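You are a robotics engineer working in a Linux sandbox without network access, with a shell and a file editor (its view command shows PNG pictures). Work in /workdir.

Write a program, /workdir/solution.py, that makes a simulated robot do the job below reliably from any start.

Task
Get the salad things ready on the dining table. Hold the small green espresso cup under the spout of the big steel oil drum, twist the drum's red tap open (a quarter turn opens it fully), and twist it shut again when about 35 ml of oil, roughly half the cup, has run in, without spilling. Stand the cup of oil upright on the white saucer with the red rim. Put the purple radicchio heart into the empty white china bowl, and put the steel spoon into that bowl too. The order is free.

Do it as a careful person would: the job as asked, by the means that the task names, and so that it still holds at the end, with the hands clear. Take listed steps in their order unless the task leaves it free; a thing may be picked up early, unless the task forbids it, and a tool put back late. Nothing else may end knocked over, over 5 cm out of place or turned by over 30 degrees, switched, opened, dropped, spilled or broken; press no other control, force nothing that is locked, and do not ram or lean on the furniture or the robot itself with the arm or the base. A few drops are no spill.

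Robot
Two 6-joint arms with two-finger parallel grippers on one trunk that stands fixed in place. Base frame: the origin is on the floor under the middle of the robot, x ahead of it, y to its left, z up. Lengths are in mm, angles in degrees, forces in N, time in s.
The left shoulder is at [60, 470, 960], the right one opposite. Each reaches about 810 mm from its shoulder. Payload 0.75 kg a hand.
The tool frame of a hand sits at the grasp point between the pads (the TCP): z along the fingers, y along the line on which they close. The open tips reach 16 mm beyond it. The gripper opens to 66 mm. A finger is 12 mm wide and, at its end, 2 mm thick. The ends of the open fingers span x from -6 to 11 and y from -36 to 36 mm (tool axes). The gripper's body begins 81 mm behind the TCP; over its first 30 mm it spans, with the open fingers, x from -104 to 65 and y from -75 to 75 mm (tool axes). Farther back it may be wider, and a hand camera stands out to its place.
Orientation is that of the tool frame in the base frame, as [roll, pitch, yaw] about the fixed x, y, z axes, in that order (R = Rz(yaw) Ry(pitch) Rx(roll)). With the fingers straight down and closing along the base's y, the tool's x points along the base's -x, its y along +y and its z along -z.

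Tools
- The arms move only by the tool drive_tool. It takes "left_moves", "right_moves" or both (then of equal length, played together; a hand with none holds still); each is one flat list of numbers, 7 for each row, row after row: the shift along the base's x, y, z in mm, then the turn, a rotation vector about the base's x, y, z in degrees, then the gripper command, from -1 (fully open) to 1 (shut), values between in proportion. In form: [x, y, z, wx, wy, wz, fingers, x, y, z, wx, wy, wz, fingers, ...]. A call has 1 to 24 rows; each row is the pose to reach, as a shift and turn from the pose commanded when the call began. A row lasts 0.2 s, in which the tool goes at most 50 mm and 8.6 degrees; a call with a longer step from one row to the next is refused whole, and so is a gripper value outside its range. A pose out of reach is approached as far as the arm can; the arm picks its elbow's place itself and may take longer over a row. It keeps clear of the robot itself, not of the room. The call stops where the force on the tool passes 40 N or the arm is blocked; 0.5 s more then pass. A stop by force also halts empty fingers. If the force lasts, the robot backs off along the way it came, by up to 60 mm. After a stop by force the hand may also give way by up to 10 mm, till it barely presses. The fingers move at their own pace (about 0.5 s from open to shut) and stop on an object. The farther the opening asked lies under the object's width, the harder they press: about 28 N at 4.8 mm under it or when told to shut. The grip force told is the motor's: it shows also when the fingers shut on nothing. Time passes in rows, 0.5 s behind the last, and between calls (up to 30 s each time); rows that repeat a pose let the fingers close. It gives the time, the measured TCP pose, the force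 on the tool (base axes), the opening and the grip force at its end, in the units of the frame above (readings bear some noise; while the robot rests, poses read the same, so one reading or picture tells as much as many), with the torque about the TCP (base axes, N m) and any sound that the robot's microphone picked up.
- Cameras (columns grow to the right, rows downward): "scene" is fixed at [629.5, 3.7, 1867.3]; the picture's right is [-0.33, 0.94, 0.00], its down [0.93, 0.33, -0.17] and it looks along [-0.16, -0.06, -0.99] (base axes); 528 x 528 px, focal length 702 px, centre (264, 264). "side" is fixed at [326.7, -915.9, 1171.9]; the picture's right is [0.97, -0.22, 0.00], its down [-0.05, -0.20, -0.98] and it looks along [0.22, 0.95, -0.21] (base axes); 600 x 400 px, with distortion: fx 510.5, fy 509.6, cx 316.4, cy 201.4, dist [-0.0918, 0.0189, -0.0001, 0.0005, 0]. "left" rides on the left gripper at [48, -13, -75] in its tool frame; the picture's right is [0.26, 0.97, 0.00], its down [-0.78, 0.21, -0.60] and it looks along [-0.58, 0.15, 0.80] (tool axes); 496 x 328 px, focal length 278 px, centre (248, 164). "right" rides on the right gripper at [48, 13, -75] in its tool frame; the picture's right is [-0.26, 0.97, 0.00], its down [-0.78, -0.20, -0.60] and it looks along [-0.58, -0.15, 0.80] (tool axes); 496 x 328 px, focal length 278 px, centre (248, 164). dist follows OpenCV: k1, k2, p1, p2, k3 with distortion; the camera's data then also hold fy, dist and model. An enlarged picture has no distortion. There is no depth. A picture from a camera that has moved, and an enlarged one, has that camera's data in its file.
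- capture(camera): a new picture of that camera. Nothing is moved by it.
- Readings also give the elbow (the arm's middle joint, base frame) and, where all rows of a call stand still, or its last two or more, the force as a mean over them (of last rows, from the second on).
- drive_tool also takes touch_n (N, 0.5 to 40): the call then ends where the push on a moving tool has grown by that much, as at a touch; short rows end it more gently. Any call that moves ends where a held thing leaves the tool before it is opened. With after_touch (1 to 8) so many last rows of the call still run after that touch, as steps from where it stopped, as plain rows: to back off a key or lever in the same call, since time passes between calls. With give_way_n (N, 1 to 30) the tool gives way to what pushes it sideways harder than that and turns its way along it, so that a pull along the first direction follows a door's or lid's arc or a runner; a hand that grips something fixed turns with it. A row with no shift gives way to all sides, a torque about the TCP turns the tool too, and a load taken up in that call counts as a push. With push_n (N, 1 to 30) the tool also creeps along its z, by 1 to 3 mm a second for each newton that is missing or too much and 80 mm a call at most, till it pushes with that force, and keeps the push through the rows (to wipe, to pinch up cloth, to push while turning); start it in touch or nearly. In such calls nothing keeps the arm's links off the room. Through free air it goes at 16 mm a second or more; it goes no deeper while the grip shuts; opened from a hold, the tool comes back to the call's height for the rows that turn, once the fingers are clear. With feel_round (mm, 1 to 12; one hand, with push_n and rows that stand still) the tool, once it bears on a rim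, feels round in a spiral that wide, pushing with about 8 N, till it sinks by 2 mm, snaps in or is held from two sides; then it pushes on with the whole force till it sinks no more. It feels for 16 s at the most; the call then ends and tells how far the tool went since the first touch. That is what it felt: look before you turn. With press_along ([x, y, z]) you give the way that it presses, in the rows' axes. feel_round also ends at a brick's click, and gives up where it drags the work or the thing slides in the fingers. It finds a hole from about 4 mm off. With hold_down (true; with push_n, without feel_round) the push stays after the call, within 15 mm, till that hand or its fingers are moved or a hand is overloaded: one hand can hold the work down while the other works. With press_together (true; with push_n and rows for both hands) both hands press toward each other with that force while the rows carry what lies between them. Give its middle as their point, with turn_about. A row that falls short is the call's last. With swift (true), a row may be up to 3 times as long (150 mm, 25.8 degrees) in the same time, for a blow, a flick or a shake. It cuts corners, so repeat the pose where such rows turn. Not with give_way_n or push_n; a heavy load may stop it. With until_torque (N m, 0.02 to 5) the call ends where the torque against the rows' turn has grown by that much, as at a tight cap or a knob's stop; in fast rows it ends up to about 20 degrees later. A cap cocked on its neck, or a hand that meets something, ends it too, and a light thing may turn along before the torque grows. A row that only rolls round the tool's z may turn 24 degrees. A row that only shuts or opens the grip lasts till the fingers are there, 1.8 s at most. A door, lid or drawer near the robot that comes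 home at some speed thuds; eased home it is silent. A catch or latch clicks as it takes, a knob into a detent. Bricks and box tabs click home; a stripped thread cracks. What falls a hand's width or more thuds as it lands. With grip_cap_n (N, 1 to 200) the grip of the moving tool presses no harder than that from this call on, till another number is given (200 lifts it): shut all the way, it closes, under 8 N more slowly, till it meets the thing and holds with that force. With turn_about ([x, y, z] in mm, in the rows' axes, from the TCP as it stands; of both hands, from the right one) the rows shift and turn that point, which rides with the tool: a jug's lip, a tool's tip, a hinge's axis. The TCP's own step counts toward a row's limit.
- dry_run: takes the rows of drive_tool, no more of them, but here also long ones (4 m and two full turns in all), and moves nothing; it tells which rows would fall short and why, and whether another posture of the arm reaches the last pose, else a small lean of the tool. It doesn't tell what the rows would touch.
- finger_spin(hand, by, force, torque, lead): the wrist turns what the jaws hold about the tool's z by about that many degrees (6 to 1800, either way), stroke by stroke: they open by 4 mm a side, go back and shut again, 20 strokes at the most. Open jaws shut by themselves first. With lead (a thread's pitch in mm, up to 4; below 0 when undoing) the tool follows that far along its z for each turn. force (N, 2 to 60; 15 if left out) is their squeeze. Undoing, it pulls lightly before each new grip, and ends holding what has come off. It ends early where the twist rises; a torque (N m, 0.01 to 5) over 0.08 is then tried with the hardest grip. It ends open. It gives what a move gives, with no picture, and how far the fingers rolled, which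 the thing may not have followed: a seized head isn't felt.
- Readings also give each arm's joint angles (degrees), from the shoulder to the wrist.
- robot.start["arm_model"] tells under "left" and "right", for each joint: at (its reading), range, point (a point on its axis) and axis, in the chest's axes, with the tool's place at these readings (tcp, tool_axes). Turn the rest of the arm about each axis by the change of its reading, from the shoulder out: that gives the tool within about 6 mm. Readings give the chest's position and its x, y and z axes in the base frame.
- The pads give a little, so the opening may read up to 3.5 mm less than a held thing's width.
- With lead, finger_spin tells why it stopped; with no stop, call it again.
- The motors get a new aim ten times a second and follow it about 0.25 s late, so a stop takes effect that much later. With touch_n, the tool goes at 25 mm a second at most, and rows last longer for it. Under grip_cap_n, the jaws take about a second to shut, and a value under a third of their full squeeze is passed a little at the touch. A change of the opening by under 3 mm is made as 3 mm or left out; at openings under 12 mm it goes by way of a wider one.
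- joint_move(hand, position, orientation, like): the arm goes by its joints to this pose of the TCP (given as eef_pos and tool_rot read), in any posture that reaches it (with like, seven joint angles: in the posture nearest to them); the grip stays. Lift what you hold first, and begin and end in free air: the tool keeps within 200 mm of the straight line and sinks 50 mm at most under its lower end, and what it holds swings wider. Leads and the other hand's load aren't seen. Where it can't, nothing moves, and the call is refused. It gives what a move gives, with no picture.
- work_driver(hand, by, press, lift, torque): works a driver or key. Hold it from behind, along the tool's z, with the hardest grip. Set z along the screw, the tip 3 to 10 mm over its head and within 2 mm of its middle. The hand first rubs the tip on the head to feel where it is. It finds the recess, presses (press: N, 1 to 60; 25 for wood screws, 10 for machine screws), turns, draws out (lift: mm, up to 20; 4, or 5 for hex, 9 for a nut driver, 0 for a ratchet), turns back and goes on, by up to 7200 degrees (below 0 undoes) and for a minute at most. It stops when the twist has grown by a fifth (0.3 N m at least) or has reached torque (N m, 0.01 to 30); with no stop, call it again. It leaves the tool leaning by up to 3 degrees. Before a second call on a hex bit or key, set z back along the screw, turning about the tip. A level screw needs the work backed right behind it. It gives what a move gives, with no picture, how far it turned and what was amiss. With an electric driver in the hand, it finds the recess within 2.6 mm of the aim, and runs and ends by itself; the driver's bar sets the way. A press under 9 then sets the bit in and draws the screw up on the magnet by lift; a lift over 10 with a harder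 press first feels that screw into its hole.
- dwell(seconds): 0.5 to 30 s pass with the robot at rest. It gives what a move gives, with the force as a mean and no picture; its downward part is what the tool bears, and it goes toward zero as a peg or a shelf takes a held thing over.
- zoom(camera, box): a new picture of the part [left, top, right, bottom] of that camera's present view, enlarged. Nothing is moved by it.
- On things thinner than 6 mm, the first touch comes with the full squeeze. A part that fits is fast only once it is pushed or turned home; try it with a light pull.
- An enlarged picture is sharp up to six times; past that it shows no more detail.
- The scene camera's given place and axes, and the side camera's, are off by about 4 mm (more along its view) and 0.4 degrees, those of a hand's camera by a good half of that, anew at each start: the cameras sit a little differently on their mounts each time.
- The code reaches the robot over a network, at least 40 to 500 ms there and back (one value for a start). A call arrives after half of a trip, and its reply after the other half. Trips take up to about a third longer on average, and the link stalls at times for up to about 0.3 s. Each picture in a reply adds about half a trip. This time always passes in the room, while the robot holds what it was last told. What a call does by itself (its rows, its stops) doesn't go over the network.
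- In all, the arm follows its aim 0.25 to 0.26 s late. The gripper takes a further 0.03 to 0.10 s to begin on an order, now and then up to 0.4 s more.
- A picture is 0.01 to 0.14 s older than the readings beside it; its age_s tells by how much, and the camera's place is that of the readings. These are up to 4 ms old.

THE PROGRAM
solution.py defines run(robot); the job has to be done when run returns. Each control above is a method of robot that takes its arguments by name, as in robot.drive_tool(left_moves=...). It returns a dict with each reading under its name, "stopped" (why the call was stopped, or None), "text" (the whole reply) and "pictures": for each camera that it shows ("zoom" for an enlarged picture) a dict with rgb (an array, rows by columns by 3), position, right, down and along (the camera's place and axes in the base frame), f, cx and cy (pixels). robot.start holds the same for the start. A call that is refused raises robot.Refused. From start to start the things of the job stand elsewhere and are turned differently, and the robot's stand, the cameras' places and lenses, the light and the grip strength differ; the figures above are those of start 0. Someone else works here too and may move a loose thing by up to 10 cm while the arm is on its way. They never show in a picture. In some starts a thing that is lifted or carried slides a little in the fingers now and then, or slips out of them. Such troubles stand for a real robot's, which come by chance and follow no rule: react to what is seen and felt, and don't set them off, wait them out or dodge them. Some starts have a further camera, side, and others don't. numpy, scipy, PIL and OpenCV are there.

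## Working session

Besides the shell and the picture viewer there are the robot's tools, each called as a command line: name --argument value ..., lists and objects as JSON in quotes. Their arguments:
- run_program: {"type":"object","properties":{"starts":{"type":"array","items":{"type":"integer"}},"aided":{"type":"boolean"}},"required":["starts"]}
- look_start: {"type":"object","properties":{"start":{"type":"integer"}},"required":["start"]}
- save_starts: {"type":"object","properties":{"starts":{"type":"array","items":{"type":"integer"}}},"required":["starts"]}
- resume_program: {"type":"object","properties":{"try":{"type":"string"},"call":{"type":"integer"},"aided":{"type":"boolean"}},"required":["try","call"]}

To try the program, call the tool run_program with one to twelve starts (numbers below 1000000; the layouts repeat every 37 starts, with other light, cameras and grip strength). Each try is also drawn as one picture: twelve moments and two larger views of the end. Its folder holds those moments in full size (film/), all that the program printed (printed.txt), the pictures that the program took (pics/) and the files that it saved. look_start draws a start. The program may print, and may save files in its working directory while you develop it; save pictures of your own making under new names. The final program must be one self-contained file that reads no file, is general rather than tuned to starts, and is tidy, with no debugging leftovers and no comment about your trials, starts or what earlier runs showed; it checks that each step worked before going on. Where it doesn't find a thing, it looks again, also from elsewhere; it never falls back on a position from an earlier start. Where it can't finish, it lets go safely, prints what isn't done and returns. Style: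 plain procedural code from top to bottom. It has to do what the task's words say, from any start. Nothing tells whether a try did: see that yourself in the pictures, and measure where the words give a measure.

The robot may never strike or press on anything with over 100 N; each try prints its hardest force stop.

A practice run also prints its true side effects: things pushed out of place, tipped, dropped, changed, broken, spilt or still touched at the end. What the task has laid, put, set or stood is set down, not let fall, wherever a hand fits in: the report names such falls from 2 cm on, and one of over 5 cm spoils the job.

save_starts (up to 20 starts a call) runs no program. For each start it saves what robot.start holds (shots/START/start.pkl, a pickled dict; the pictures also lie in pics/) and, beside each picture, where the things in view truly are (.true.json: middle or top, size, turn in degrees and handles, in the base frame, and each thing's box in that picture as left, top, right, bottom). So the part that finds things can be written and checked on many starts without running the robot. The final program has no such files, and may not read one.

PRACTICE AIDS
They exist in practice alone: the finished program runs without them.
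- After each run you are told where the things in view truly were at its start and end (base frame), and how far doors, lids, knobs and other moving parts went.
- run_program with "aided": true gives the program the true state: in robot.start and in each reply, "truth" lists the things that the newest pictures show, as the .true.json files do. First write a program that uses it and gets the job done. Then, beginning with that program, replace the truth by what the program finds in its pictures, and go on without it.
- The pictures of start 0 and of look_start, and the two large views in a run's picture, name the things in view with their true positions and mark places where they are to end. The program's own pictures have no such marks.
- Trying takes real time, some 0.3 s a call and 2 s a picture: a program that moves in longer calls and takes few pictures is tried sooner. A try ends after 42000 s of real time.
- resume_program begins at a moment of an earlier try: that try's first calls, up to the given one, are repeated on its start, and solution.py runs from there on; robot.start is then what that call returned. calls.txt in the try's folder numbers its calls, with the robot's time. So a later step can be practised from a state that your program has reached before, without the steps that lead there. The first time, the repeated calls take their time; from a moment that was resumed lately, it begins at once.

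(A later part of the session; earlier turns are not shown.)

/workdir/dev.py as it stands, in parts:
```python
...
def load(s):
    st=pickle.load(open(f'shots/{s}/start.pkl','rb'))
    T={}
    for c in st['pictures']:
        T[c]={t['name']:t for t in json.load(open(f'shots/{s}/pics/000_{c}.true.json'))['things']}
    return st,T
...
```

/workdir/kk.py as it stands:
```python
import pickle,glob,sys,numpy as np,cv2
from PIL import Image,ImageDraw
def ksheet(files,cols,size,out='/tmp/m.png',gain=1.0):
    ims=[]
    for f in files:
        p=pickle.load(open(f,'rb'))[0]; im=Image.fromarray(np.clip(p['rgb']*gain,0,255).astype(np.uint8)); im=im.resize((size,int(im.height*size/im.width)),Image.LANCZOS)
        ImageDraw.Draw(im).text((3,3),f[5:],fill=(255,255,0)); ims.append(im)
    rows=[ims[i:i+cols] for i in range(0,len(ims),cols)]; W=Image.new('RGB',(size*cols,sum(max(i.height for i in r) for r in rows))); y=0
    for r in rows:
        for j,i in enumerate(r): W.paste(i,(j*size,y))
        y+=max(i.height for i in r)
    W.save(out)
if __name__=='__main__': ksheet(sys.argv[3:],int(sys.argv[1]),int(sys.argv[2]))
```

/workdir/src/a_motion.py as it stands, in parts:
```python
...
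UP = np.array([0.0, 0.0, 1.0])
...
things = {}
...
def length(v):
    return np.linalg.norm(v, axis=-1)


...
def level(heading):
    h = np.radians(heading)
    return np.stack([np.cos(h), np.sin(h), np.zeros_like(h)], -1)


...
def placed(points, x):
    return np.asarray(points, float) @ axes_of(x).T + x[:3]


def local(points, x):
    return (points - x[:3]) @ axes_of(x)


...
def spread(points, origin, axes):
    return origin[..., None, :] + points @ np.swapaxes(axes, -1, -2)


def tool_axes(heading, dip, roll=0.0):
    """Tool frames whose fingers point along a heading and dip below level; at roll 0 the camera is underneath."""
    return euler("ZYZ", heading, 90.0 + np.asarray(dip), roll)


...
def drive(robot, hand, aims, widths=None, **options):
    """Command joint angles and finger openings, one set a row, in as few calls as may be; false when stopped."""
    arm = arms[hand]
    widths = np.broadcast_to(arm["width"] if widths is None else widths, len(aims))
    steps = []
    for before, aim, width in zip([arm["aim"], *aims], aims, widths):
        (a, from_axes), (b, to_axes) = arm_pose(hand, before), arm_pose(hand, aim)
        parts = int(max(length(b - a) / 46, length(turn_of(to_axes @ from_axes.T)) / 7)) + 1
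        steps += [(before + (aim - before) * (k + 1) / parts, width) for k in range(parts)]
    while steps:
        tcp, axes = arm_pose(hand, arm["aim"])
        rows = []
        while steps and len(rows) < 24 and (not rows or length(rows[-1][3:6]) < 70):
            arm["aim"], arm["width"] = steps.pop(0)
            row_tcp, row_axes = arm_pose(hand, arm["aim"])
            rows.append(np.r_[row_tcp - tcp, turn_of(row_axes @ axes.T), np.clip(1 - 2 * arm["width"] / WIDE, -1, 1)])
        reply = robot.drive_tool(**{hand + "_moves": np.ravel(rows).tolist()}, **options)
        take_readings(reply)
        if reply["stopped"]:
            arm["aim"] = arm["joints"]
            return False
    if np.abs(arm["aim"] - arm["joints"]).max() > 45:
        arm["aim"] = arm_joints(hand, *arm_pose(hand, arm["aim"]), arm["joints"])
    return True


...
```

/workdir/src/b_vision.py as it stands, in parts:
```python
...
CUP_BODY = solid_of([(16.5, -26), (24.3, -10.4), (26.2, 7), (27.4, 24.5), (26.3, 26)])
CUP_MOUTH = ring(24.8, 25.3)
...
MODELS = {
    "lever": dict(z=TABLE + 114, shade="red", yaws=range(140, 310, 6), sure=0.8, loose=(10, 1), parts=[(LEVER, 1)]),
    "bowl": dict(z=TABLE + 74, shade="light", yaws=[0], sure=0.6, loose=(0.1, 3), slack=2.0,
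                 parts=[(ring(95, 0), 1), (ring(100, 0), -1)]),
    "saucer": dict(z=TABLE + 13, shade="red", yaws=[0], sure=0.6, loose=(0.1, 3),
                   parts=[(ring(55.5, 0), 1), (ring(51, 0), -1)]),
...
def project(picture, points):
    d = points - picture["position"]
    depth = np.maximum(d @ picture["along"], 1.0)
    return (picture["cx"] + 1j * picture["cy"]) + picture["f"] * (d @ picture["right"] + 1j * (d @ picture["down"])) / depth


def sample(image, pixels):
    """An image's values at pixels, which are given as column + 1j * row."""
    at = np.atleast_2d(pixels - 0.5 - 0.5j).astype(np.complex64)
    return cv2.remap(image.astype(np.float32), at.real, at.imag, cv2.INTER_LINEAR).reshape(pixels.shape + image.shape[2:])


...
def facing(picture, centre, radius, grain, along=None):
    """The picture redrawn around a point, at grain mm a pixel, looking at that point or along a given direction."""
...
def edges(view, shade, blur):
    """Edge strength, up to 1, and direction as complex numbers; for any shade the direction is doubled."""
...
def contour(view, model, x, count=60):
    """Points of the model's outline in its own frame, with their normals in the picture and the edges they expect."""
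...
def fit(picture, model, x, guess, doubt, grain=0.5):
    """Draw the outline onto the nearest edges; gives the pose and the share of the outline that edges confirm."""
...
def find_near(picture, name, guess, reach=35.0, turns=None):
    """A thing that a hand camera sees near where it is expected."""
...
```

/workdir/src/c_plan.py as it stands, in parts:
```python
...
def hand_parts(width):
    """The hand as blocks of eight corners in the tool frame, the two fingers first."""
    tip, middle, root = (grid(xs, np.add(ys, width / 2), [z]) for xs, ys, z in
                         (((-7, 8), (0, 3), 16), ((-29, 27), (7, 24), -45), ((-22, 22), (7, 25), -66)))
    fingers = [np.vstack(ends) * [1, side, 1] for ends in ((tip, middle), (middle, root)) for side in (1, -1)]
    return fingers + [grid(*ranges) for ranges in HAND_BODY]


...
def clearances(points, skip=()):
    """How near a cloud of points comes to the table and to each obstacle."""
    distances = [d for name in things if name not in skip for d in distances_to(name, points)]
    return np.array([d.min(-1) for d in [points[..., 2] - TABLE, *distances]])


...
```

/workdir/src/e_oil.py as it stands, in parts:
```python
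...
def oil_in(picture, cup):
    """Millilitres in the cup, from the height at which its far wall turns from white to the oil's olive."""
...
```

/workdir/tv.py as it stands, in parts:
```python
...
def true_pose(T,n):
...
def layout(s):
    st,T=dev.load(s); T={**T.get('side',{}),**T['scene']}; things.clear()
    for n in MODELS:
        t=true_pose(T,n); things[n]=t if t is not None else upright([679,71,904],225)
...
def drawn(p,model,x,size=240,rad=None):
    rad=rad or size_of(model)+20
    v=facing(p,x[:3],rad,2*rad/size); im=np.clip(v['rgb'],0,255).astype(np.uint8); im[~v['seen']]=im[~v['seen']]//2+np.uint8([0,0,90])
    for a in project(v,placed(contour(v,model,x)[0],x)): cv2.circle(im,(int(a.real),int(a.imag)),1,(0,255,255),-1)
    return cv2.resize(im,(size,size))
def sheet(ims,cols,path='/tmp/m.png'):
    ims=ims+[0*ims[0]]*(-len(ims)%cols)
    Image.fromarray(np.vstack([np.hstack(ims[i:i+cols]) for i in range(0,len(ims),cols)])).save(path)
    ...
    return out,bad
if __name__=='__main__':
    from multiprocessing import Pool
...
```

View /tmp/m.png

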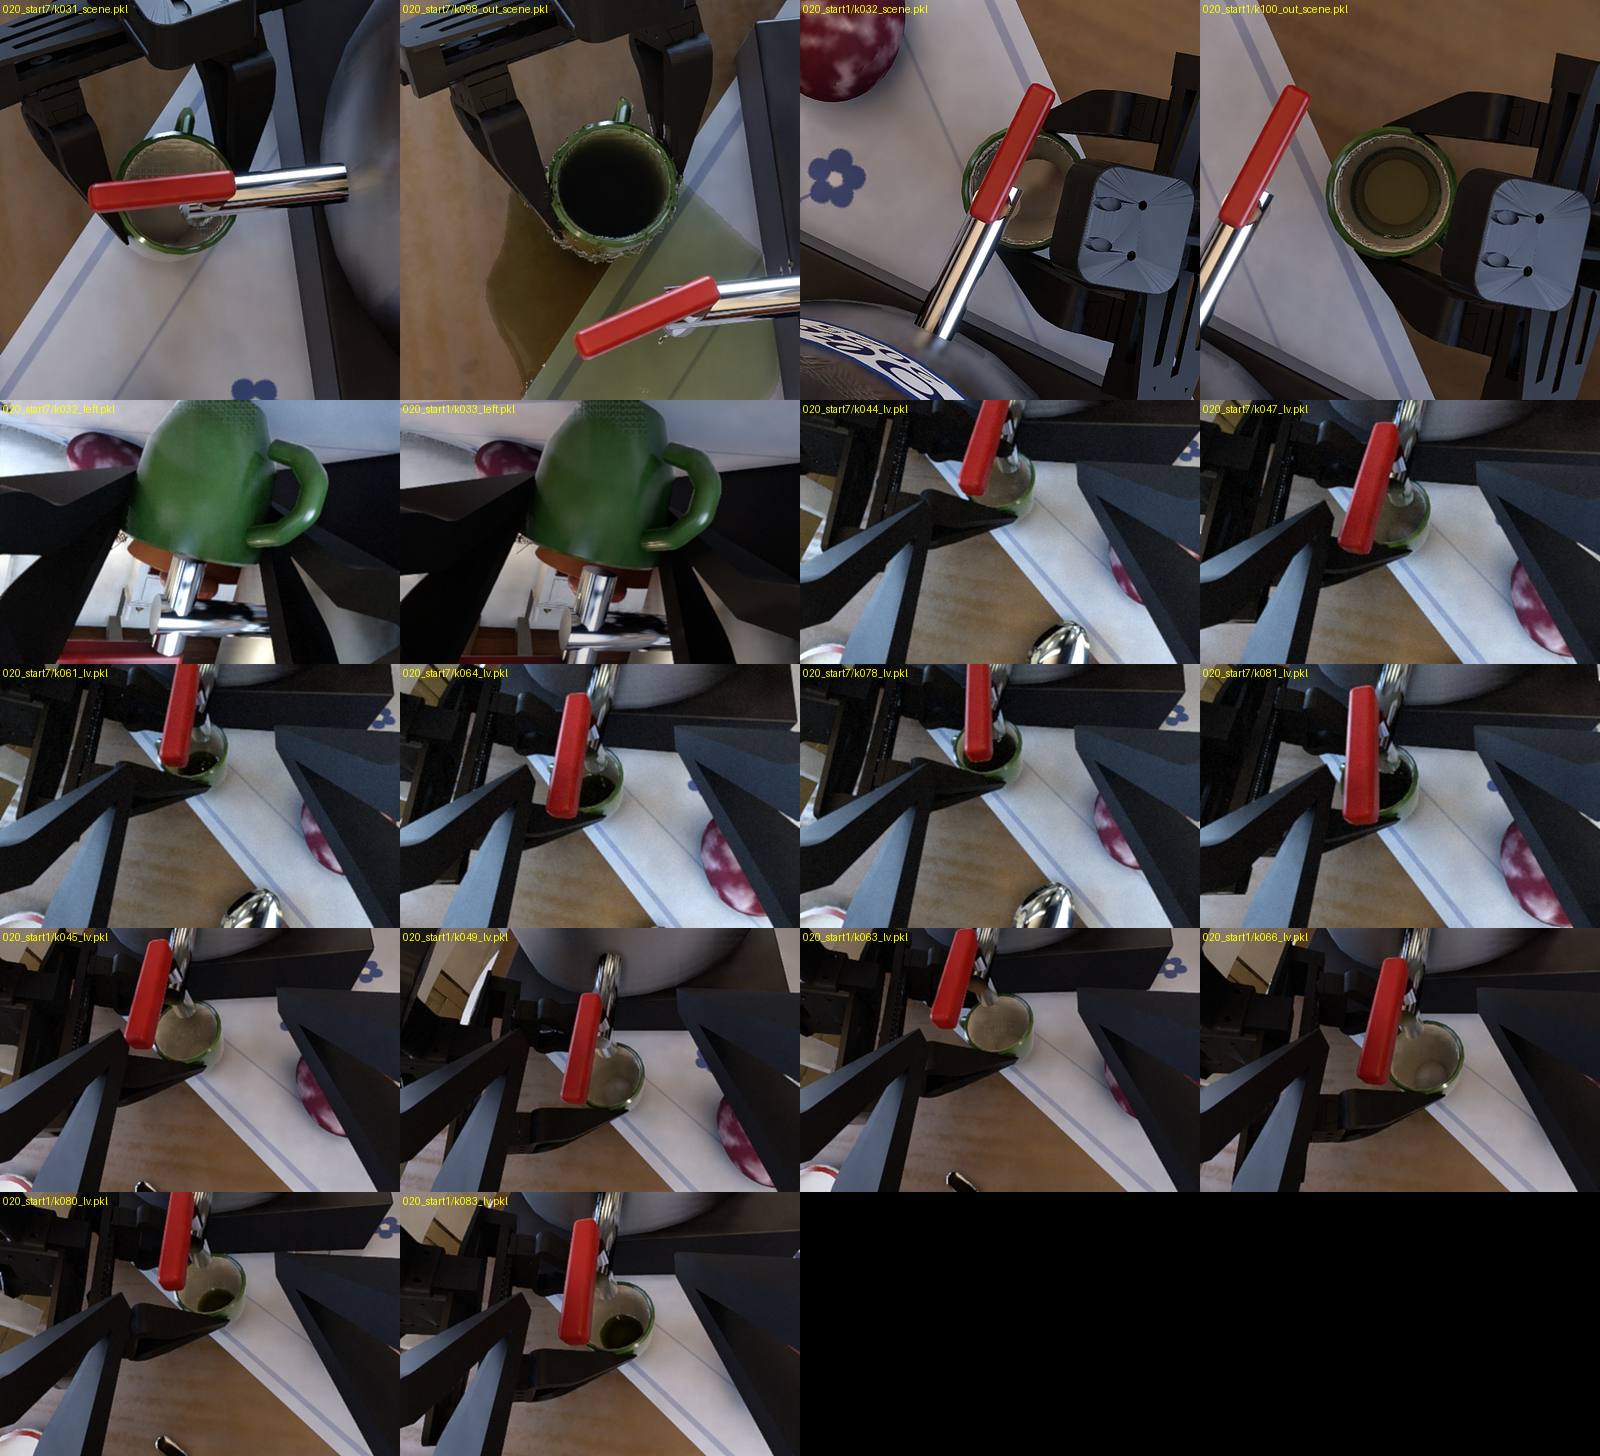

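```bash
cd /workdir
python - <<'E'
s=open('/workdir/src/a_motion.py').read(); s=s.replace('arm["aim"] = arm["joints"]\n            return False','arm["aim"] = arm["joints"] - arm["sag"]\n            return False'); open('/workdir/src/a_motion.py','w').write(s)
E
A=runs/020_start7; B=runs/020_start1; python kk.py 4 400 $A/k*_e0_z*.pkl $A/k*_e1_z*.pkl $A/k*_e2_z*.pkl $A/k06[25]_lvz.pkl $B/k*_e0_z*.pkl $B/k*_e3_z*.pkl $B/k*_out_z.pkl $B/k08?_lvz.pkl
```

```text
(no output)
```

View /tmp/m.png

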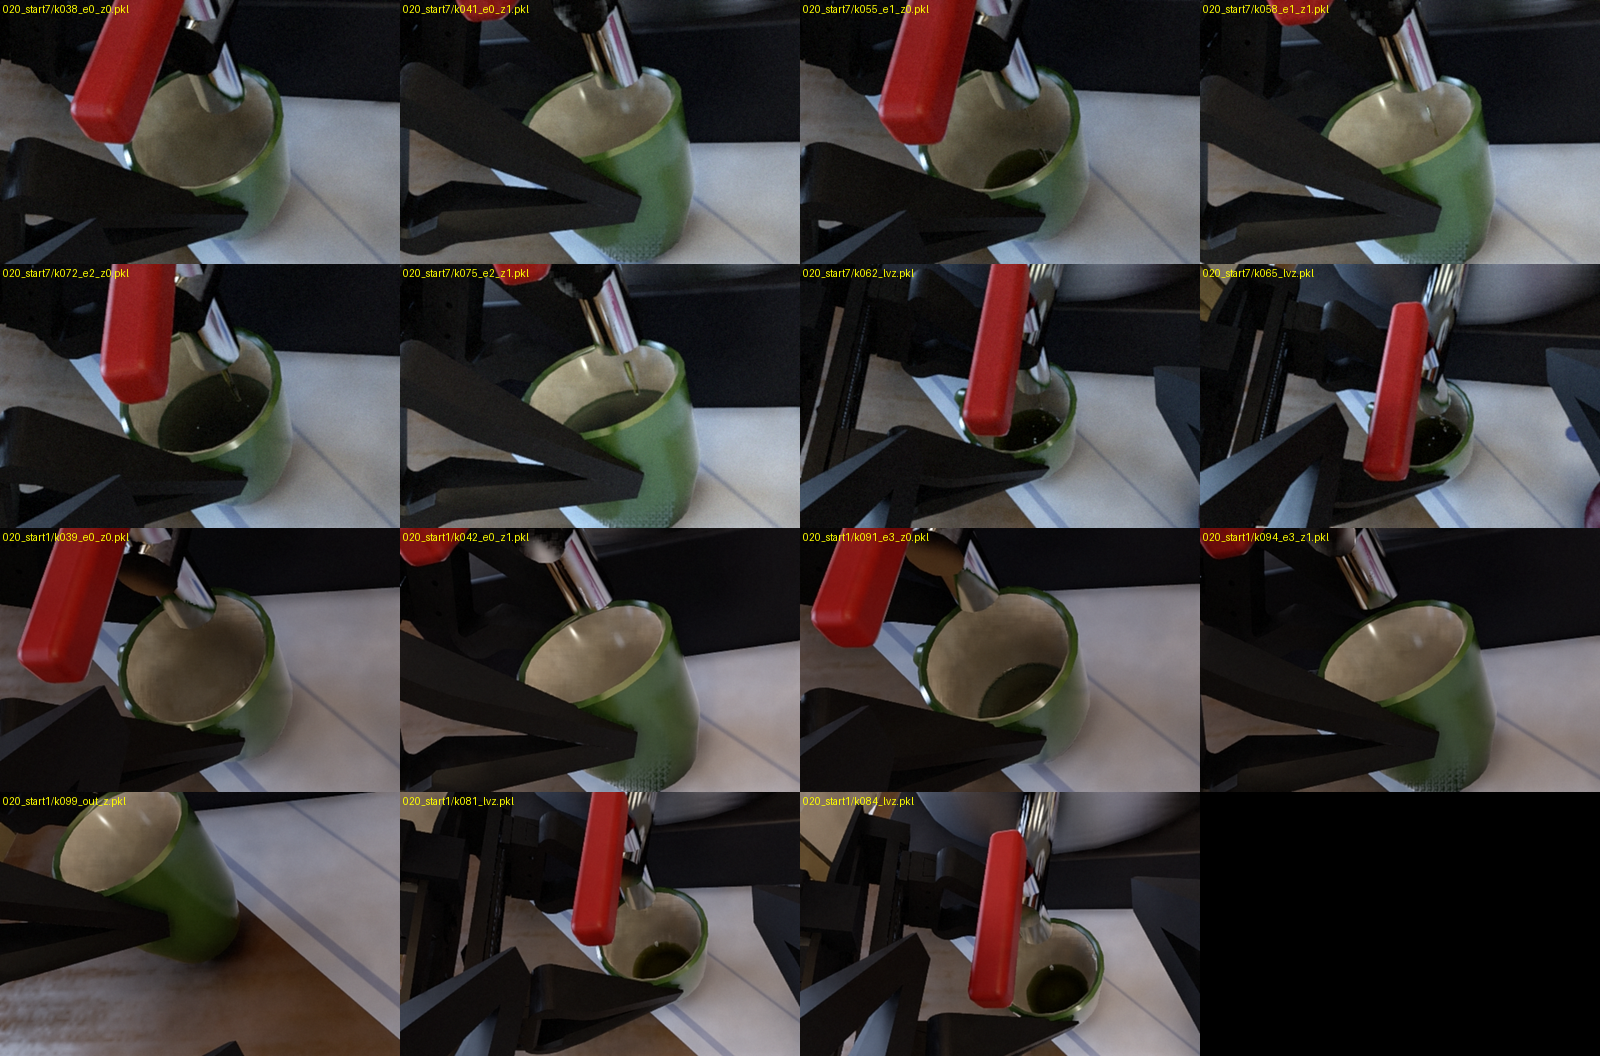

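```bash
cd /workdir && cat > tj.py <<'E'
exec(open('tv.py').read().split("def one")[0])
import pickle
def fitj(picture,models,x,guess,doubt,grain=0.3,reaches=(4.0,2.5,1.5,1.2,1.0)):
    view=facing(picture,placed([15,0,-40],x),85,grain)
    fields=[edges(view,m['shade'],1.4) for m in models]
    for reach in reaches:
        P,N,Tg,C=[],[],[],[]
        for m,field in zip(models,fields):
            points,normals,expected=contour(view,m,x)
            offsets=np.arange(-reach,reach+0.01,0.1)/grain
            pixels=project(view,placed(points,x))[:,None]+offsets*normals[:,None]
            found=sample(np.dstack([field.real,field.imag]),pixels)@[1,1j]
            strength=(found*expected.conj()[:,None]).real
            weights=np.maximum(strength/(1.001-np.abs(found)),0)**3+1e-9
            P.append(points);N.append(normals);Tg.append((pixels*weights).sum(1)/weights.sum(1));C.append(strength.max(1)>0.25)
        points,normals,targets,clear=map(np.concatenate,(P,N,Tg,C))
        def residuals(trial):
            off=((project(view,placed(points,trial))-targets)/normals).real*grain/(0.3*reach)
            return np.r_[clear*np.sign(off)*np.sqrt(np.log1p(off**2)),(trial-guess)/doubt]
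        x=least_squares(residuals,x,x_scale=doubt,max_nfev=12).x
    im=np.clip(view['rgb']*1.5,0,255).astype(np.uint8)
    for a,c in zip(project(view,placed(points,x)),clear): cv2.circle(im,(int(a.real),int(a.imag)),1,(0,255,255) if c else (255,0,255),-1)
    return x,[c.mean().round(2) for c in C],cv2.resize(im,(400,400))
if __name__=='__main__':
  ims=[]
  for run in sys.argv[1:]:
    for f in sorted(glob.glob(run+'/k*_lvz.pkl')+glob.glob(run+'/k*_w0.pkl')):
        p,T,th,A=pickle.load(open(f,'rb'))
        lv=true_pose(T,'lever'); cup=true_pose(T,'cup'); rel=local(cup[:3],lv)
        MODELS['lever']['loose']=(10,5)
        x0,q=find_near(p,'lever',lv,30.)
        c0,qc=find_near(p,'cup',np.r_[x0[:3]+cup[:3]-lv[:3],0,0,0],20.)
        def res(x):
            pts=np.array([[0,0,6],[50,0,6],rel+25*UP]); seen=np.vstack([placed(pts[:2],x0),placed([0,0,25],c0)])
            d=project(p,placed(pts,x))-project(p,seen); d=d*130/p['f']
            return np.r_[d.real,d.imag,(x-np.r_[x0[:3],lv[3],0,0])/[20,20,20,10,10,10]]
        x1=least_squares(res,np.r_[x0[:3],lv[3],0,0]).x
        models=[MODELS['lever'],dict(shade='green',parts=[(CUP_BODY+rel,1),(CUP_MOUTH+rel,-1)])]
        x2,q,im=fitj(p,models,x1,x1,[10,10,10,10,10,10])
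        e=lambda x:np.r_[placed([33,0,0],x)-placed([33,0,0],lv),x[3]-lv[3],x[4:]]
        print(f[5:],'lever',e(x0),'p3p',e(x1),'joint',e(x2),q); ims.append(im)
  sheet(ims[:16],4)
E
sed -n 30,40p tv.py; python tj.py runs/020_start1 runs/020_start7
```

```text
def sheet(ims,cols,path='/tmp/m.png'):
    ims=ims+[0*ims[0]]*(-len(ims)%cols)
    Image.fromarray(np.vstack([np.hstack(ims[i:i+cols]) for i in range(0,len(ims),cols)])).save(path)
def one(s):
    st,T=dev.load(s); p=prep(st['pictures']['scene']); out=f'{s:2d} '; bad=[]; things.clear()
    for n in ['lever','bowl','saucer','radicchio','cup','spoon']:
        t=true_pose(T['scene'],n); out+=f'| {n[:3]} '
        for k,(x,q) in enumerate(search_table(p,n)):
            e=x[:2]-t[:2] if t is not None else np.zeros(2)
            out+=f'{q:.2f}'+('* ' if length(e)<22 else ' ')
            if length(e)<22: things.setdefault(n,x)
020_start1/k038_e0_w0.pkl lever [-7.6  7.1 -3.  -3.4 12.1  0.3] p3p [-6.  -2.1  3.6  1.4  3.1  0.1] joint [-6.2 -0.3  4.9  2.3  0.7 -0.8] [np.float64(1.0), np.float64(0.62)]
020_start1/k046_lvz.pkl lever [-1.4 13.1 -6.6  2.8  0.2 -1.6] p3p [-1.5  6.7 -0.5  5.4 -3.3  0.5] joint [-7.3 -2.8  4.6  0.4  2.3 -1.4] [np.float64(0.78), np.float64(0.68)]
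020_start1/k050_lvz.pkl lever [-3.4 -0.6 -0.6  1.1 15.6  5.3] p3p [-2.6 -3.7  3.4  2.2  3.   0.2] joint [-3.5 -0.9  2.4  1.7 -0.2 -1.4] [np.float64(1.0), np.float64(0.57)]
020_start1/k056_e1_w0.pkl lever [-9.4 10.9 -4.5 -7.   1.1 -9.4] p3p [-9.1  1.   3.2 -0.8  1.9 -1.3] joint [-8.  -1.1  6.5  1.4  0.8 -0.2] [np.float64(1.0), np.float64(0.73)]
020_start1/k064_lvz.pkl lever [-6.6  7.3 -1.4 -2.2  5.8 -1.2] p3p [-6.7  2.6  2.7 -0.1  1.6 -0.8] joint [-6.2 -0.8  7.5  2.5  0.8  0.1] [np.float64(0.95), np.float64(0.77)]
020_start1/k067_lvz.pkl lever [-4.1  2.5 -0.9 -0.5  9.1  0.9] p3p [-3.6 -0.4  2.6  0.9  0.7 -1.6] joint [-4.2  1.3  2.2 -0.2 -0.  -2.4] [np.float64(1.0), np.float64(0.68)]
020_start1/k073_e2_w0.pkl lever [-8.1  7.1 -1.6  0.7 -1.   1.3] p3p [-7.8 12.2 -5.5 -1.  -0.8 -1.9] joint [-7.  -2.   8.1  0.5  1.6 -0.1] [np.float64(0.8), np.float64(0.66)]
020_start1/k081_lvz.pkl lever [-5.6  4.5  0.2  2.6 -2.3  2.2] p3p [-4.3 10.1 -5.5  0.9 -1.  -1.6] joint [-5.5  0.6  5.9  1.2  0.9 -0.6] [np.float64(0.85), np.float64(0.62)]
020_start1/k084_lvz.pkl lever [-3.7  2.1 -2.4  0.1  9.6  2. ] p3p [-3.3 -0.6  0.8  1.1  2.4 -0.9] joint [-3.7  0.3  2.3  0.7  0.1 -1.7] [np.float64(0.98), np.float64(0.57)]
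020_start1/k090_e3_w0.pkl lever [-10.8  12.2  -5.4   5.1  -4.    2.5] p3p [-10.3  25.5 -15.2   0.1  -7.   -7.9] joint [-8.1 -1.6  7.9  1.2  1.3 -0.9] [np.float64(0.77), np.float64(0.65)]
020_start7/k037_e0_w0.pkl lever [ 6.1  3.  -1.8 -5.8 -1.6 -2. ] p3p [ 5.5  2.8 -1.2 -5.2  3.6  2.7] joint [ 5.9 -7.5  8.5 -1.9  2.9  3.2] [np.float64(0.68), np.float64(0.6)]
020_start7/k045_lvz.pkl lever [ 4.6 -2.9 -0.9  1.7 -5.5  4. ] p3p [  7.2  10.  -13.5  -2.4   1.8   0.9] joint [ 5.1 -5.8  4.  -2.2  2.4  2.7] [np.float64(0.85), np.float64(0.48)]
020_start7/k048_lvz.pkl lever [10.5  8.5 -8.9 -3.8  2.8 -3. ] p3p [ 9.5 -1.9  4.   2.  -3.6  5.8] joint [10.3  1.1  3.5  2.1 -4.   7.8] [np.float64(0.92), np.float64(0.36)]
020_start7/k054_e1_w0.pkl lever [ 4.4  8.1 -7.4 -2.1 -2.3 -2. ] p3p [  5.5  23.2 -18.6  -7.2   2.   -6.5] joint [ 5.1 10.7 -9.  -6.2  3.5 -4. ] [np.float64(0.8), np.float64(0.47)]
020_start7/k062_lvz.pkl lever [ 4.7 -3.5 -0.6 -2.4  3.4  4.4] p3p [ 5.6  0.4 -4.8 -3.5  4.9  1.7] joint [ 4.8 -2.8 -1.2 -4.3  3.1  1. ] [np.float64(0.98), np.float64(0.51)]
020_start7/k065_lvz.pkl lever [ 1.6 -1.5 -7.4 -0.1 -1.6  4.1] p3p [  1.5   5.6 -17.3  -4.    5.6  -1.6] joint [ 2.  -2.  -6.4 -4.   4.9 -2. ] [np.float64(0.92), np.float64(0.42)]
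020_start7/k071_e2_w0.pkl lever [  5.3  11.5 -11.4   1.2  -5.    0.7] p3p [  6.7  31.5 -26.3  -3.   -0.4  -4.1] joint [  6.5  12.8 -11.   -4.9   4.   -2.4] [np.float64(0.82), np.float64(0.46)]
020_start7/k079_lvz.pkl lever [ 7.   1.4 -6.9 -2.2  8.4  7.6] p3p [ 7.9  1.2 -7.3 -2.4  3.8  0.1] joint [ 7.6  1.6 -7.3 -2.9  4.1 -0.3] [np.float64(0.98), np.float64(0.67)]
020_start7/k082_lvz.pkl lever [10.7  8.5 -5.3 -0.3  1.7  6.1] p3p [10.7  5.7 -2.2  0.5 -1.2  5.7] joint [11.   8.9 -5.4 -0.1 -1.3  2.9] [np.float64(0.87), np.float64(0.42)]
020_start7/k088_e3_w0.pkl lever [ 5.2  8.5 -9.4  2.2 -5.8  1.8] p3p [  6.   23.2 -20.2  -0.3  -2.   -0.1] joint [  5.4  16.  -14.9  -1.   -0.5   0.8] [np.float64(0.87), np.float64(0.57)]
```

View /tmp/m.png

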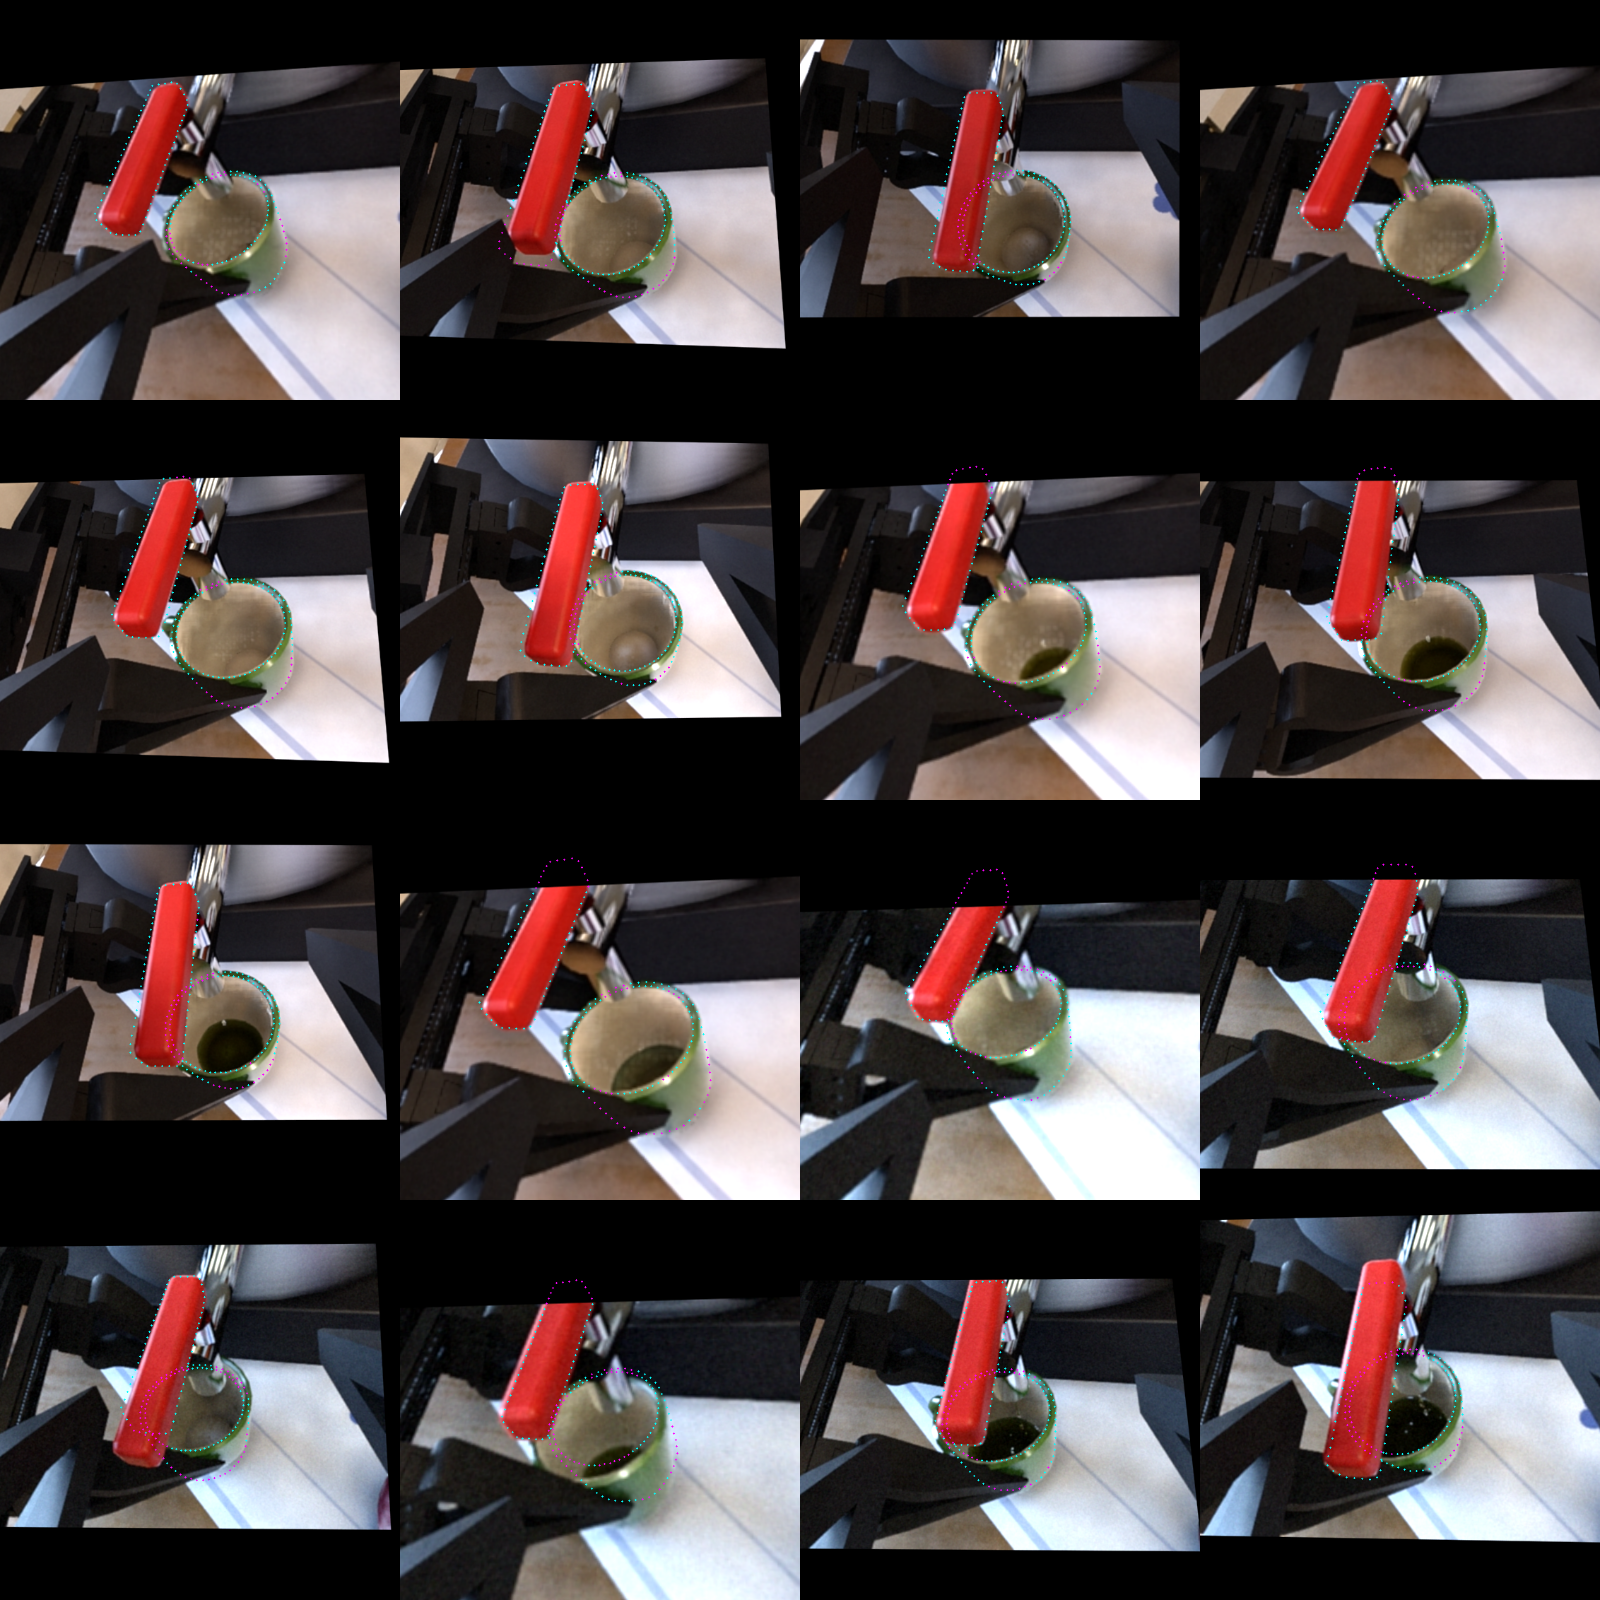

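```bash
cd /workdir
cat > solution.py <<'E'
def run(robot):
    robot.dwell(seconds=0.5)
E
cat > tc.py <<'E'
exec(open('tv.py').read().split("def one")[0])
from scipy.spatial import cKDTree
def dense(width):
    pts=[]
    for corners in hand_parts(width):
        block=corners.reshape(2,2,2,3)
        for _ in range(3): block=np.moveaxis(np.linspace(*block,int(length(block[1]-block[0]).max()/3)+2),0,2)
        pts.append(block.reshape(-1,3))
    return np.vstack(pts)
layout(7)
lever=things['lever']
for under in ([6,-7,-85],[4,-8,-85],[2,-10,-85],[0,-10,-85]):
  for hd,cd in ((105,32),(100,32),(105,28)):
    c=placed(under,lever); h=lever[3]+hd
    L=spread(dense(53),c+14*UP-2*level(h),tool_axes(h,cd)); tree=cKDTree(L)
    o=f'{under} {hd} {cd} fixed {clearances(L,["cup","saucer","spoon"])[1:].min():.0f} | '
    for skew,dip in ((18,30),(10,22),(4,18)):
      for w in (24,30):
        heading=lever[3]+180+skew; axes=tool_axes(heading,dip,180.)
        tipR=placed([36-w*np.sin(np.radians(skew)),6,-3],lever)
        R=spread(dense(w),tipR+w/2*level(heading+90)-16*axes[:,2],axes)
        d,i=tree.query(R); k=d.argmin(); o+=f'{d.min():4.0f} {local(R[k],lever).round().astype(int)} '
    print(o)
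E
python tc.py
```

```text
[6, -7, -85] 105 32 fixed 13 |   15 [ 43 -19  -9]   13 [ 43 -24  -9]   11 [ 89 -27  -8]    8 [ 92 -33  -8]    5 [ 90 -34 -11]    2 [ 93 -40 -11] 
[6, -7, -85] 100 32 fixed 9 |   16 [ 40 -19  -9]   14 [ 40 -24  -9]   13 [ 60 -23  -9]   12 [ 63 -29  -9]    9 [ 90 -34 -11]    6 [ 87 -39 -11] 
[6, -7, -85] 105 28 fixed 11 |   17 [ 43 -19  -9]   16 [ 43 -24  -9]   15 [ 63 -23  -9]   13 [ 92 -33  -8]    9 [ 93 -34 -11]    6 [ 93 -40 -11] 
[4, -8, -85] 105 32 fixed 12 |   15 [ 40 -19  -9]   13 [ 40 -24  -9]   12 [ 89 -27  -8]    8 [ 89 -33  -8]    6 [ 90 -34 -11]    2 [ 90 -40 -11] 
[4, -8, -85] 100 32 fixed 8 |   16 [ 40 -19  -9]   14 [ 40 -24  -9]   14 [ 60 -23  -9]   12 [ 60 -29  -9]   10 [ 87 -33 -11]    7 [ 87 -39 -11] 
[4, -8, -85] 105 28 fixed 9 |   17 [ 40 -19  -9]   16 [ 40 -24  -9]   15 [ 60 -23  -9]   13 [ 89 -33  -8]   10 [ 90 -34 -11]    7 [ 90 -40 -11] 
[2, -10, -85] 105 32 fixed 11 |   15 [ 40 -19  -9]   13 [ 40 -24  -9]   13 [ 60 -23  -9]   10 [ 86 -33  -8]    7 [ 87 -33 -11]    4 [ 87 -39 -11] 
[2, -10, -85] 100 32 fixed 8 |   17 [ 40 -19  -9]   14 [ 40 -24  -9]   14 [ 57 -23  -9]   13 [ 57 -29  -9]   12 [ 58 -26 -10]    8 [ 84 -38 -11] 
[2, -10, -85] 105 28 fixed 8 |   18 [ 43 -19  -9]   16 [ 40 -24  -9]   16 [ 60 -23  -9]   14 [ 86 -33  -8]   11 [ 87 -33 -11]    8 [ 90 -40 -11] 
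[0, -10, -85] 105 32 fixed 9 |   15 [ 40 -19  -9]   13 [ 40 -24  -9]   13 [ 57 -23  -9]   10 [ 83 -32  -8]    7 [ 84 -32 -11]    4 [ 84 -38 -11] 
[0, -10, -85] 100 32 fixed 8 |   16 [ 40 -19  -9]   14 [ 40 -24  -9]   14 [ 54 -22  -9]   13 [ 54 -28  -9]   12 [ 56 -25 -10]    8 [ 81 -37 -11] 
[0, -10, -85] 105 28 fixed 6 |   18 [ 40 -19  -9]   16 [ 40 -24  -9]   16 [ 57 -23  -9]   14 [ 86 -33  -8]   12 [ 87 -33 -11]    9 [ 87 -39 -11] 
```

resume_program --try "runs/020_start1" --call 100

```text
start 1: the program ran to its end; ended at 183 s after 1 calls; force stops 1, the hardest at 40 N; side effects: my cup is still touched; picture: runs/021_start1/film.png
truly, at the start (base frame, mm): espresso cup middle [460.0, 134.0, 816.0], turned 135.0 degrees; saucer middle [354.0, 48.0, 797.0], turned 89.0 degrees; radicchio heart middle [658.0, -35.0, 816.0], turned 135.0 degrees; china bowl middle [700.0, -219.0, 829.0], turned 135.0 degrees; spoon middle [515.0, -81.0, 799.0], turned -72.0 degrees; oil tap middle [592.0, 54.0, 904.0], turned to 0.0 degrees (shut 0.0, open 90.0)
truly, at the end (base frame, mm): espresso cup middle [544.0, 103.0, 826.0], turned 118.0 degrees; saucer middle [354.0, 48.0, 797.0], turned 89.0 degrees; radicchio heart middle [658.0, -34.0, 816.0], turned 135.0 degrees; china bowl middle [700.0, -219.0, 829.0], turned 135.0 degrees; spoon middle [515.0, -81.0, 799.0], turned -72.0 degrees; oil tap middle [590.0, 65.0, 904.0], turned to 0.0 degrees (shut 0.0, open 90.0); board game box middle [746.0, 210.0, 816.0], turned 133.0 degrees; oil drum middle [720.0, 186.0, 1032.0], turned -47.0 degrees; peach middle [899.0, -109.0, 915.0], turned -85.0 degrees; peach middle [905.0, -31.0, 918.0], turned 40.0 degrees; peach middle [933.0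, -76.0, 968.0], turned -130.0 degrees; peach middle [964.0, -76.0, 901.0], turned -94.0 degrees; terracotta bowl middle [965.0, -74.0, 902.0], turned 147.0 degrees; peach middle [963.0, -149.0, 917.0], turned -97.0 degrees; wooden riser middle [965.0, -74.0, 824.0], turned 135.0 degrees; peach middle [973.0, 1.0, 917.0], turned 27.0 degrees
truly, parts that move: oil tap turns from 0 (shut) to 90 (open) degrees: 0 at the start, 0 to 5.1 on the way, 0 at the end
```

```bash
cd /workdir
cat > to.py <<'E'
exec(open('tv.py').read().split("def one")[0])
import pickle
MODELS['mouth']=dict(shade='light',loose=(0.1,6),parts=[(CUP_MOUTH,1)])
ims=[]
for run in sys.argv[1:]:
    for f in sorted(glob.glob(run+'/k*_z[01].pkl')):
        p,T,th,A=pickle.load(open(f,'rb'))
        cup=true_pose(T,'cup')
        x,q=find_near(p,'mouth',cup,25.)
        x,q=fit(p,MODELS['mouth'],x,np.r_[x[:4],0,0],[10,10,10,.1,8,8],0.25)
        d=local(p['position'],x)-25*UP
        print(f[5:],'err',x[:3]-cup[:3],'tilt',x[4:],f'q{q:.2f} elev {np.degrees(np.arctan2(d[2],length(d[:2]))):.1f} dist {length(d):.0f} oil {oil_in(p,x):.1f}')
        ims.append(drawn(dict(p,rgb=p['rgb']*1.5),MODELS['mouth'],x,400,50))
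sheet(ims[:16],4)
E
python to.py runs/020_start1 runs/020_start7
```

```text
020_start1/k039_e0_z0.pkl err [-6.8 -3.6  9.4] tilt [-0.7 -1.2] q0.83 elev 48.8 dist 193 oil 48.6
020_start1/k042_e0_z1.pkl err [-4.9  0.3 18. ] tilt [3.8 2.2] q0.97 elev 29.9 dist 239 oil 18.5
020_start1/k057_e1_z0.pkl err [-7.9 -1.   7.9] tilt [ 0.1 -0.9] q0.87 elev 50.3 dist 200 oil 49.9
020_start1/k060_e1_z1.pkl err [ -7.5 -17.6  28. ] tilt [ 0.4 -3.3] q0.80 elev 28.6 dist 222 oil 22.1
020_start1/k074_e2_z0.pkl err [-7.   0.   8.2] tilt [ 0.2 -0.9] q0.90 elev 50.9 dist 192 oil 3.7
020_start1/k077_e2_z1.pkl err [ -6.8 -16.3  27.7] tilt [ 0.5 -3.1] q0.80 elev 28.7 dist 220 oil 21.7
020_start1/k091_e3_z0.pkl err [-7.2 -0.1  8.4] tilt [ 0.2 -0.8] q0.88 elev 49.7 dist 193 oil 9.3
020_start1/k094_e3_z1.pkl err [ -6.5 -17.4  28. ] tilt [ 0.3 -3.3] q0.80 elev 28.6 dist 221 oil 22.1
020_start7/k038_e0_z0.pkl err [ 3.  -5.1  9.8] tilt [ 5.4 -0.8] q0.88 elev 51.5 dist 197 oil 48.6
020_start7/k041_e0_z1.pkl err [ 9.1 -6.   9.6] tilt [6.4 4.3] q0.82 elev 31.6 dist 250 oil 60.2
020_start7/k055_e1_z0.pkl err [ 11.8  27.  -17.4] tilt [ 0.8 10. ] q0.68 elev 43.2 dist 242 oil 3.0
020_start7/k058_e1_z1.pkl err [ 8.5 -9.3 11.5] tilt [6.  4.5] q0.85 elev 31.8 dist 249 oil 42.6
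020_start7/k072_e2_z0.pkl err [-12.3  15.1  11.9] tilt [-5.8  3.3] q0.57 elev 35.1 dist 221 oil 11.9
020_start7/k075_e2_z1.pkl err [ 7.6 -4.8 13. ] tilt [-6.   2.7] q0.75 elev 19.6 dist 261 oil 40.0
020_start7/k089_e3_z0.pkl err [-10.4  14.8  12. ] tilt [-8.2 -1.2] q0.53 elev 31.9 dist 220 oil 14.9
020_start7/k092_e3_z1.pkl err [-9.  -7.4 27.5] tilt [ 0.7 -3.1] q0.58 elev 24.4 dist 249 oil 3.7
```

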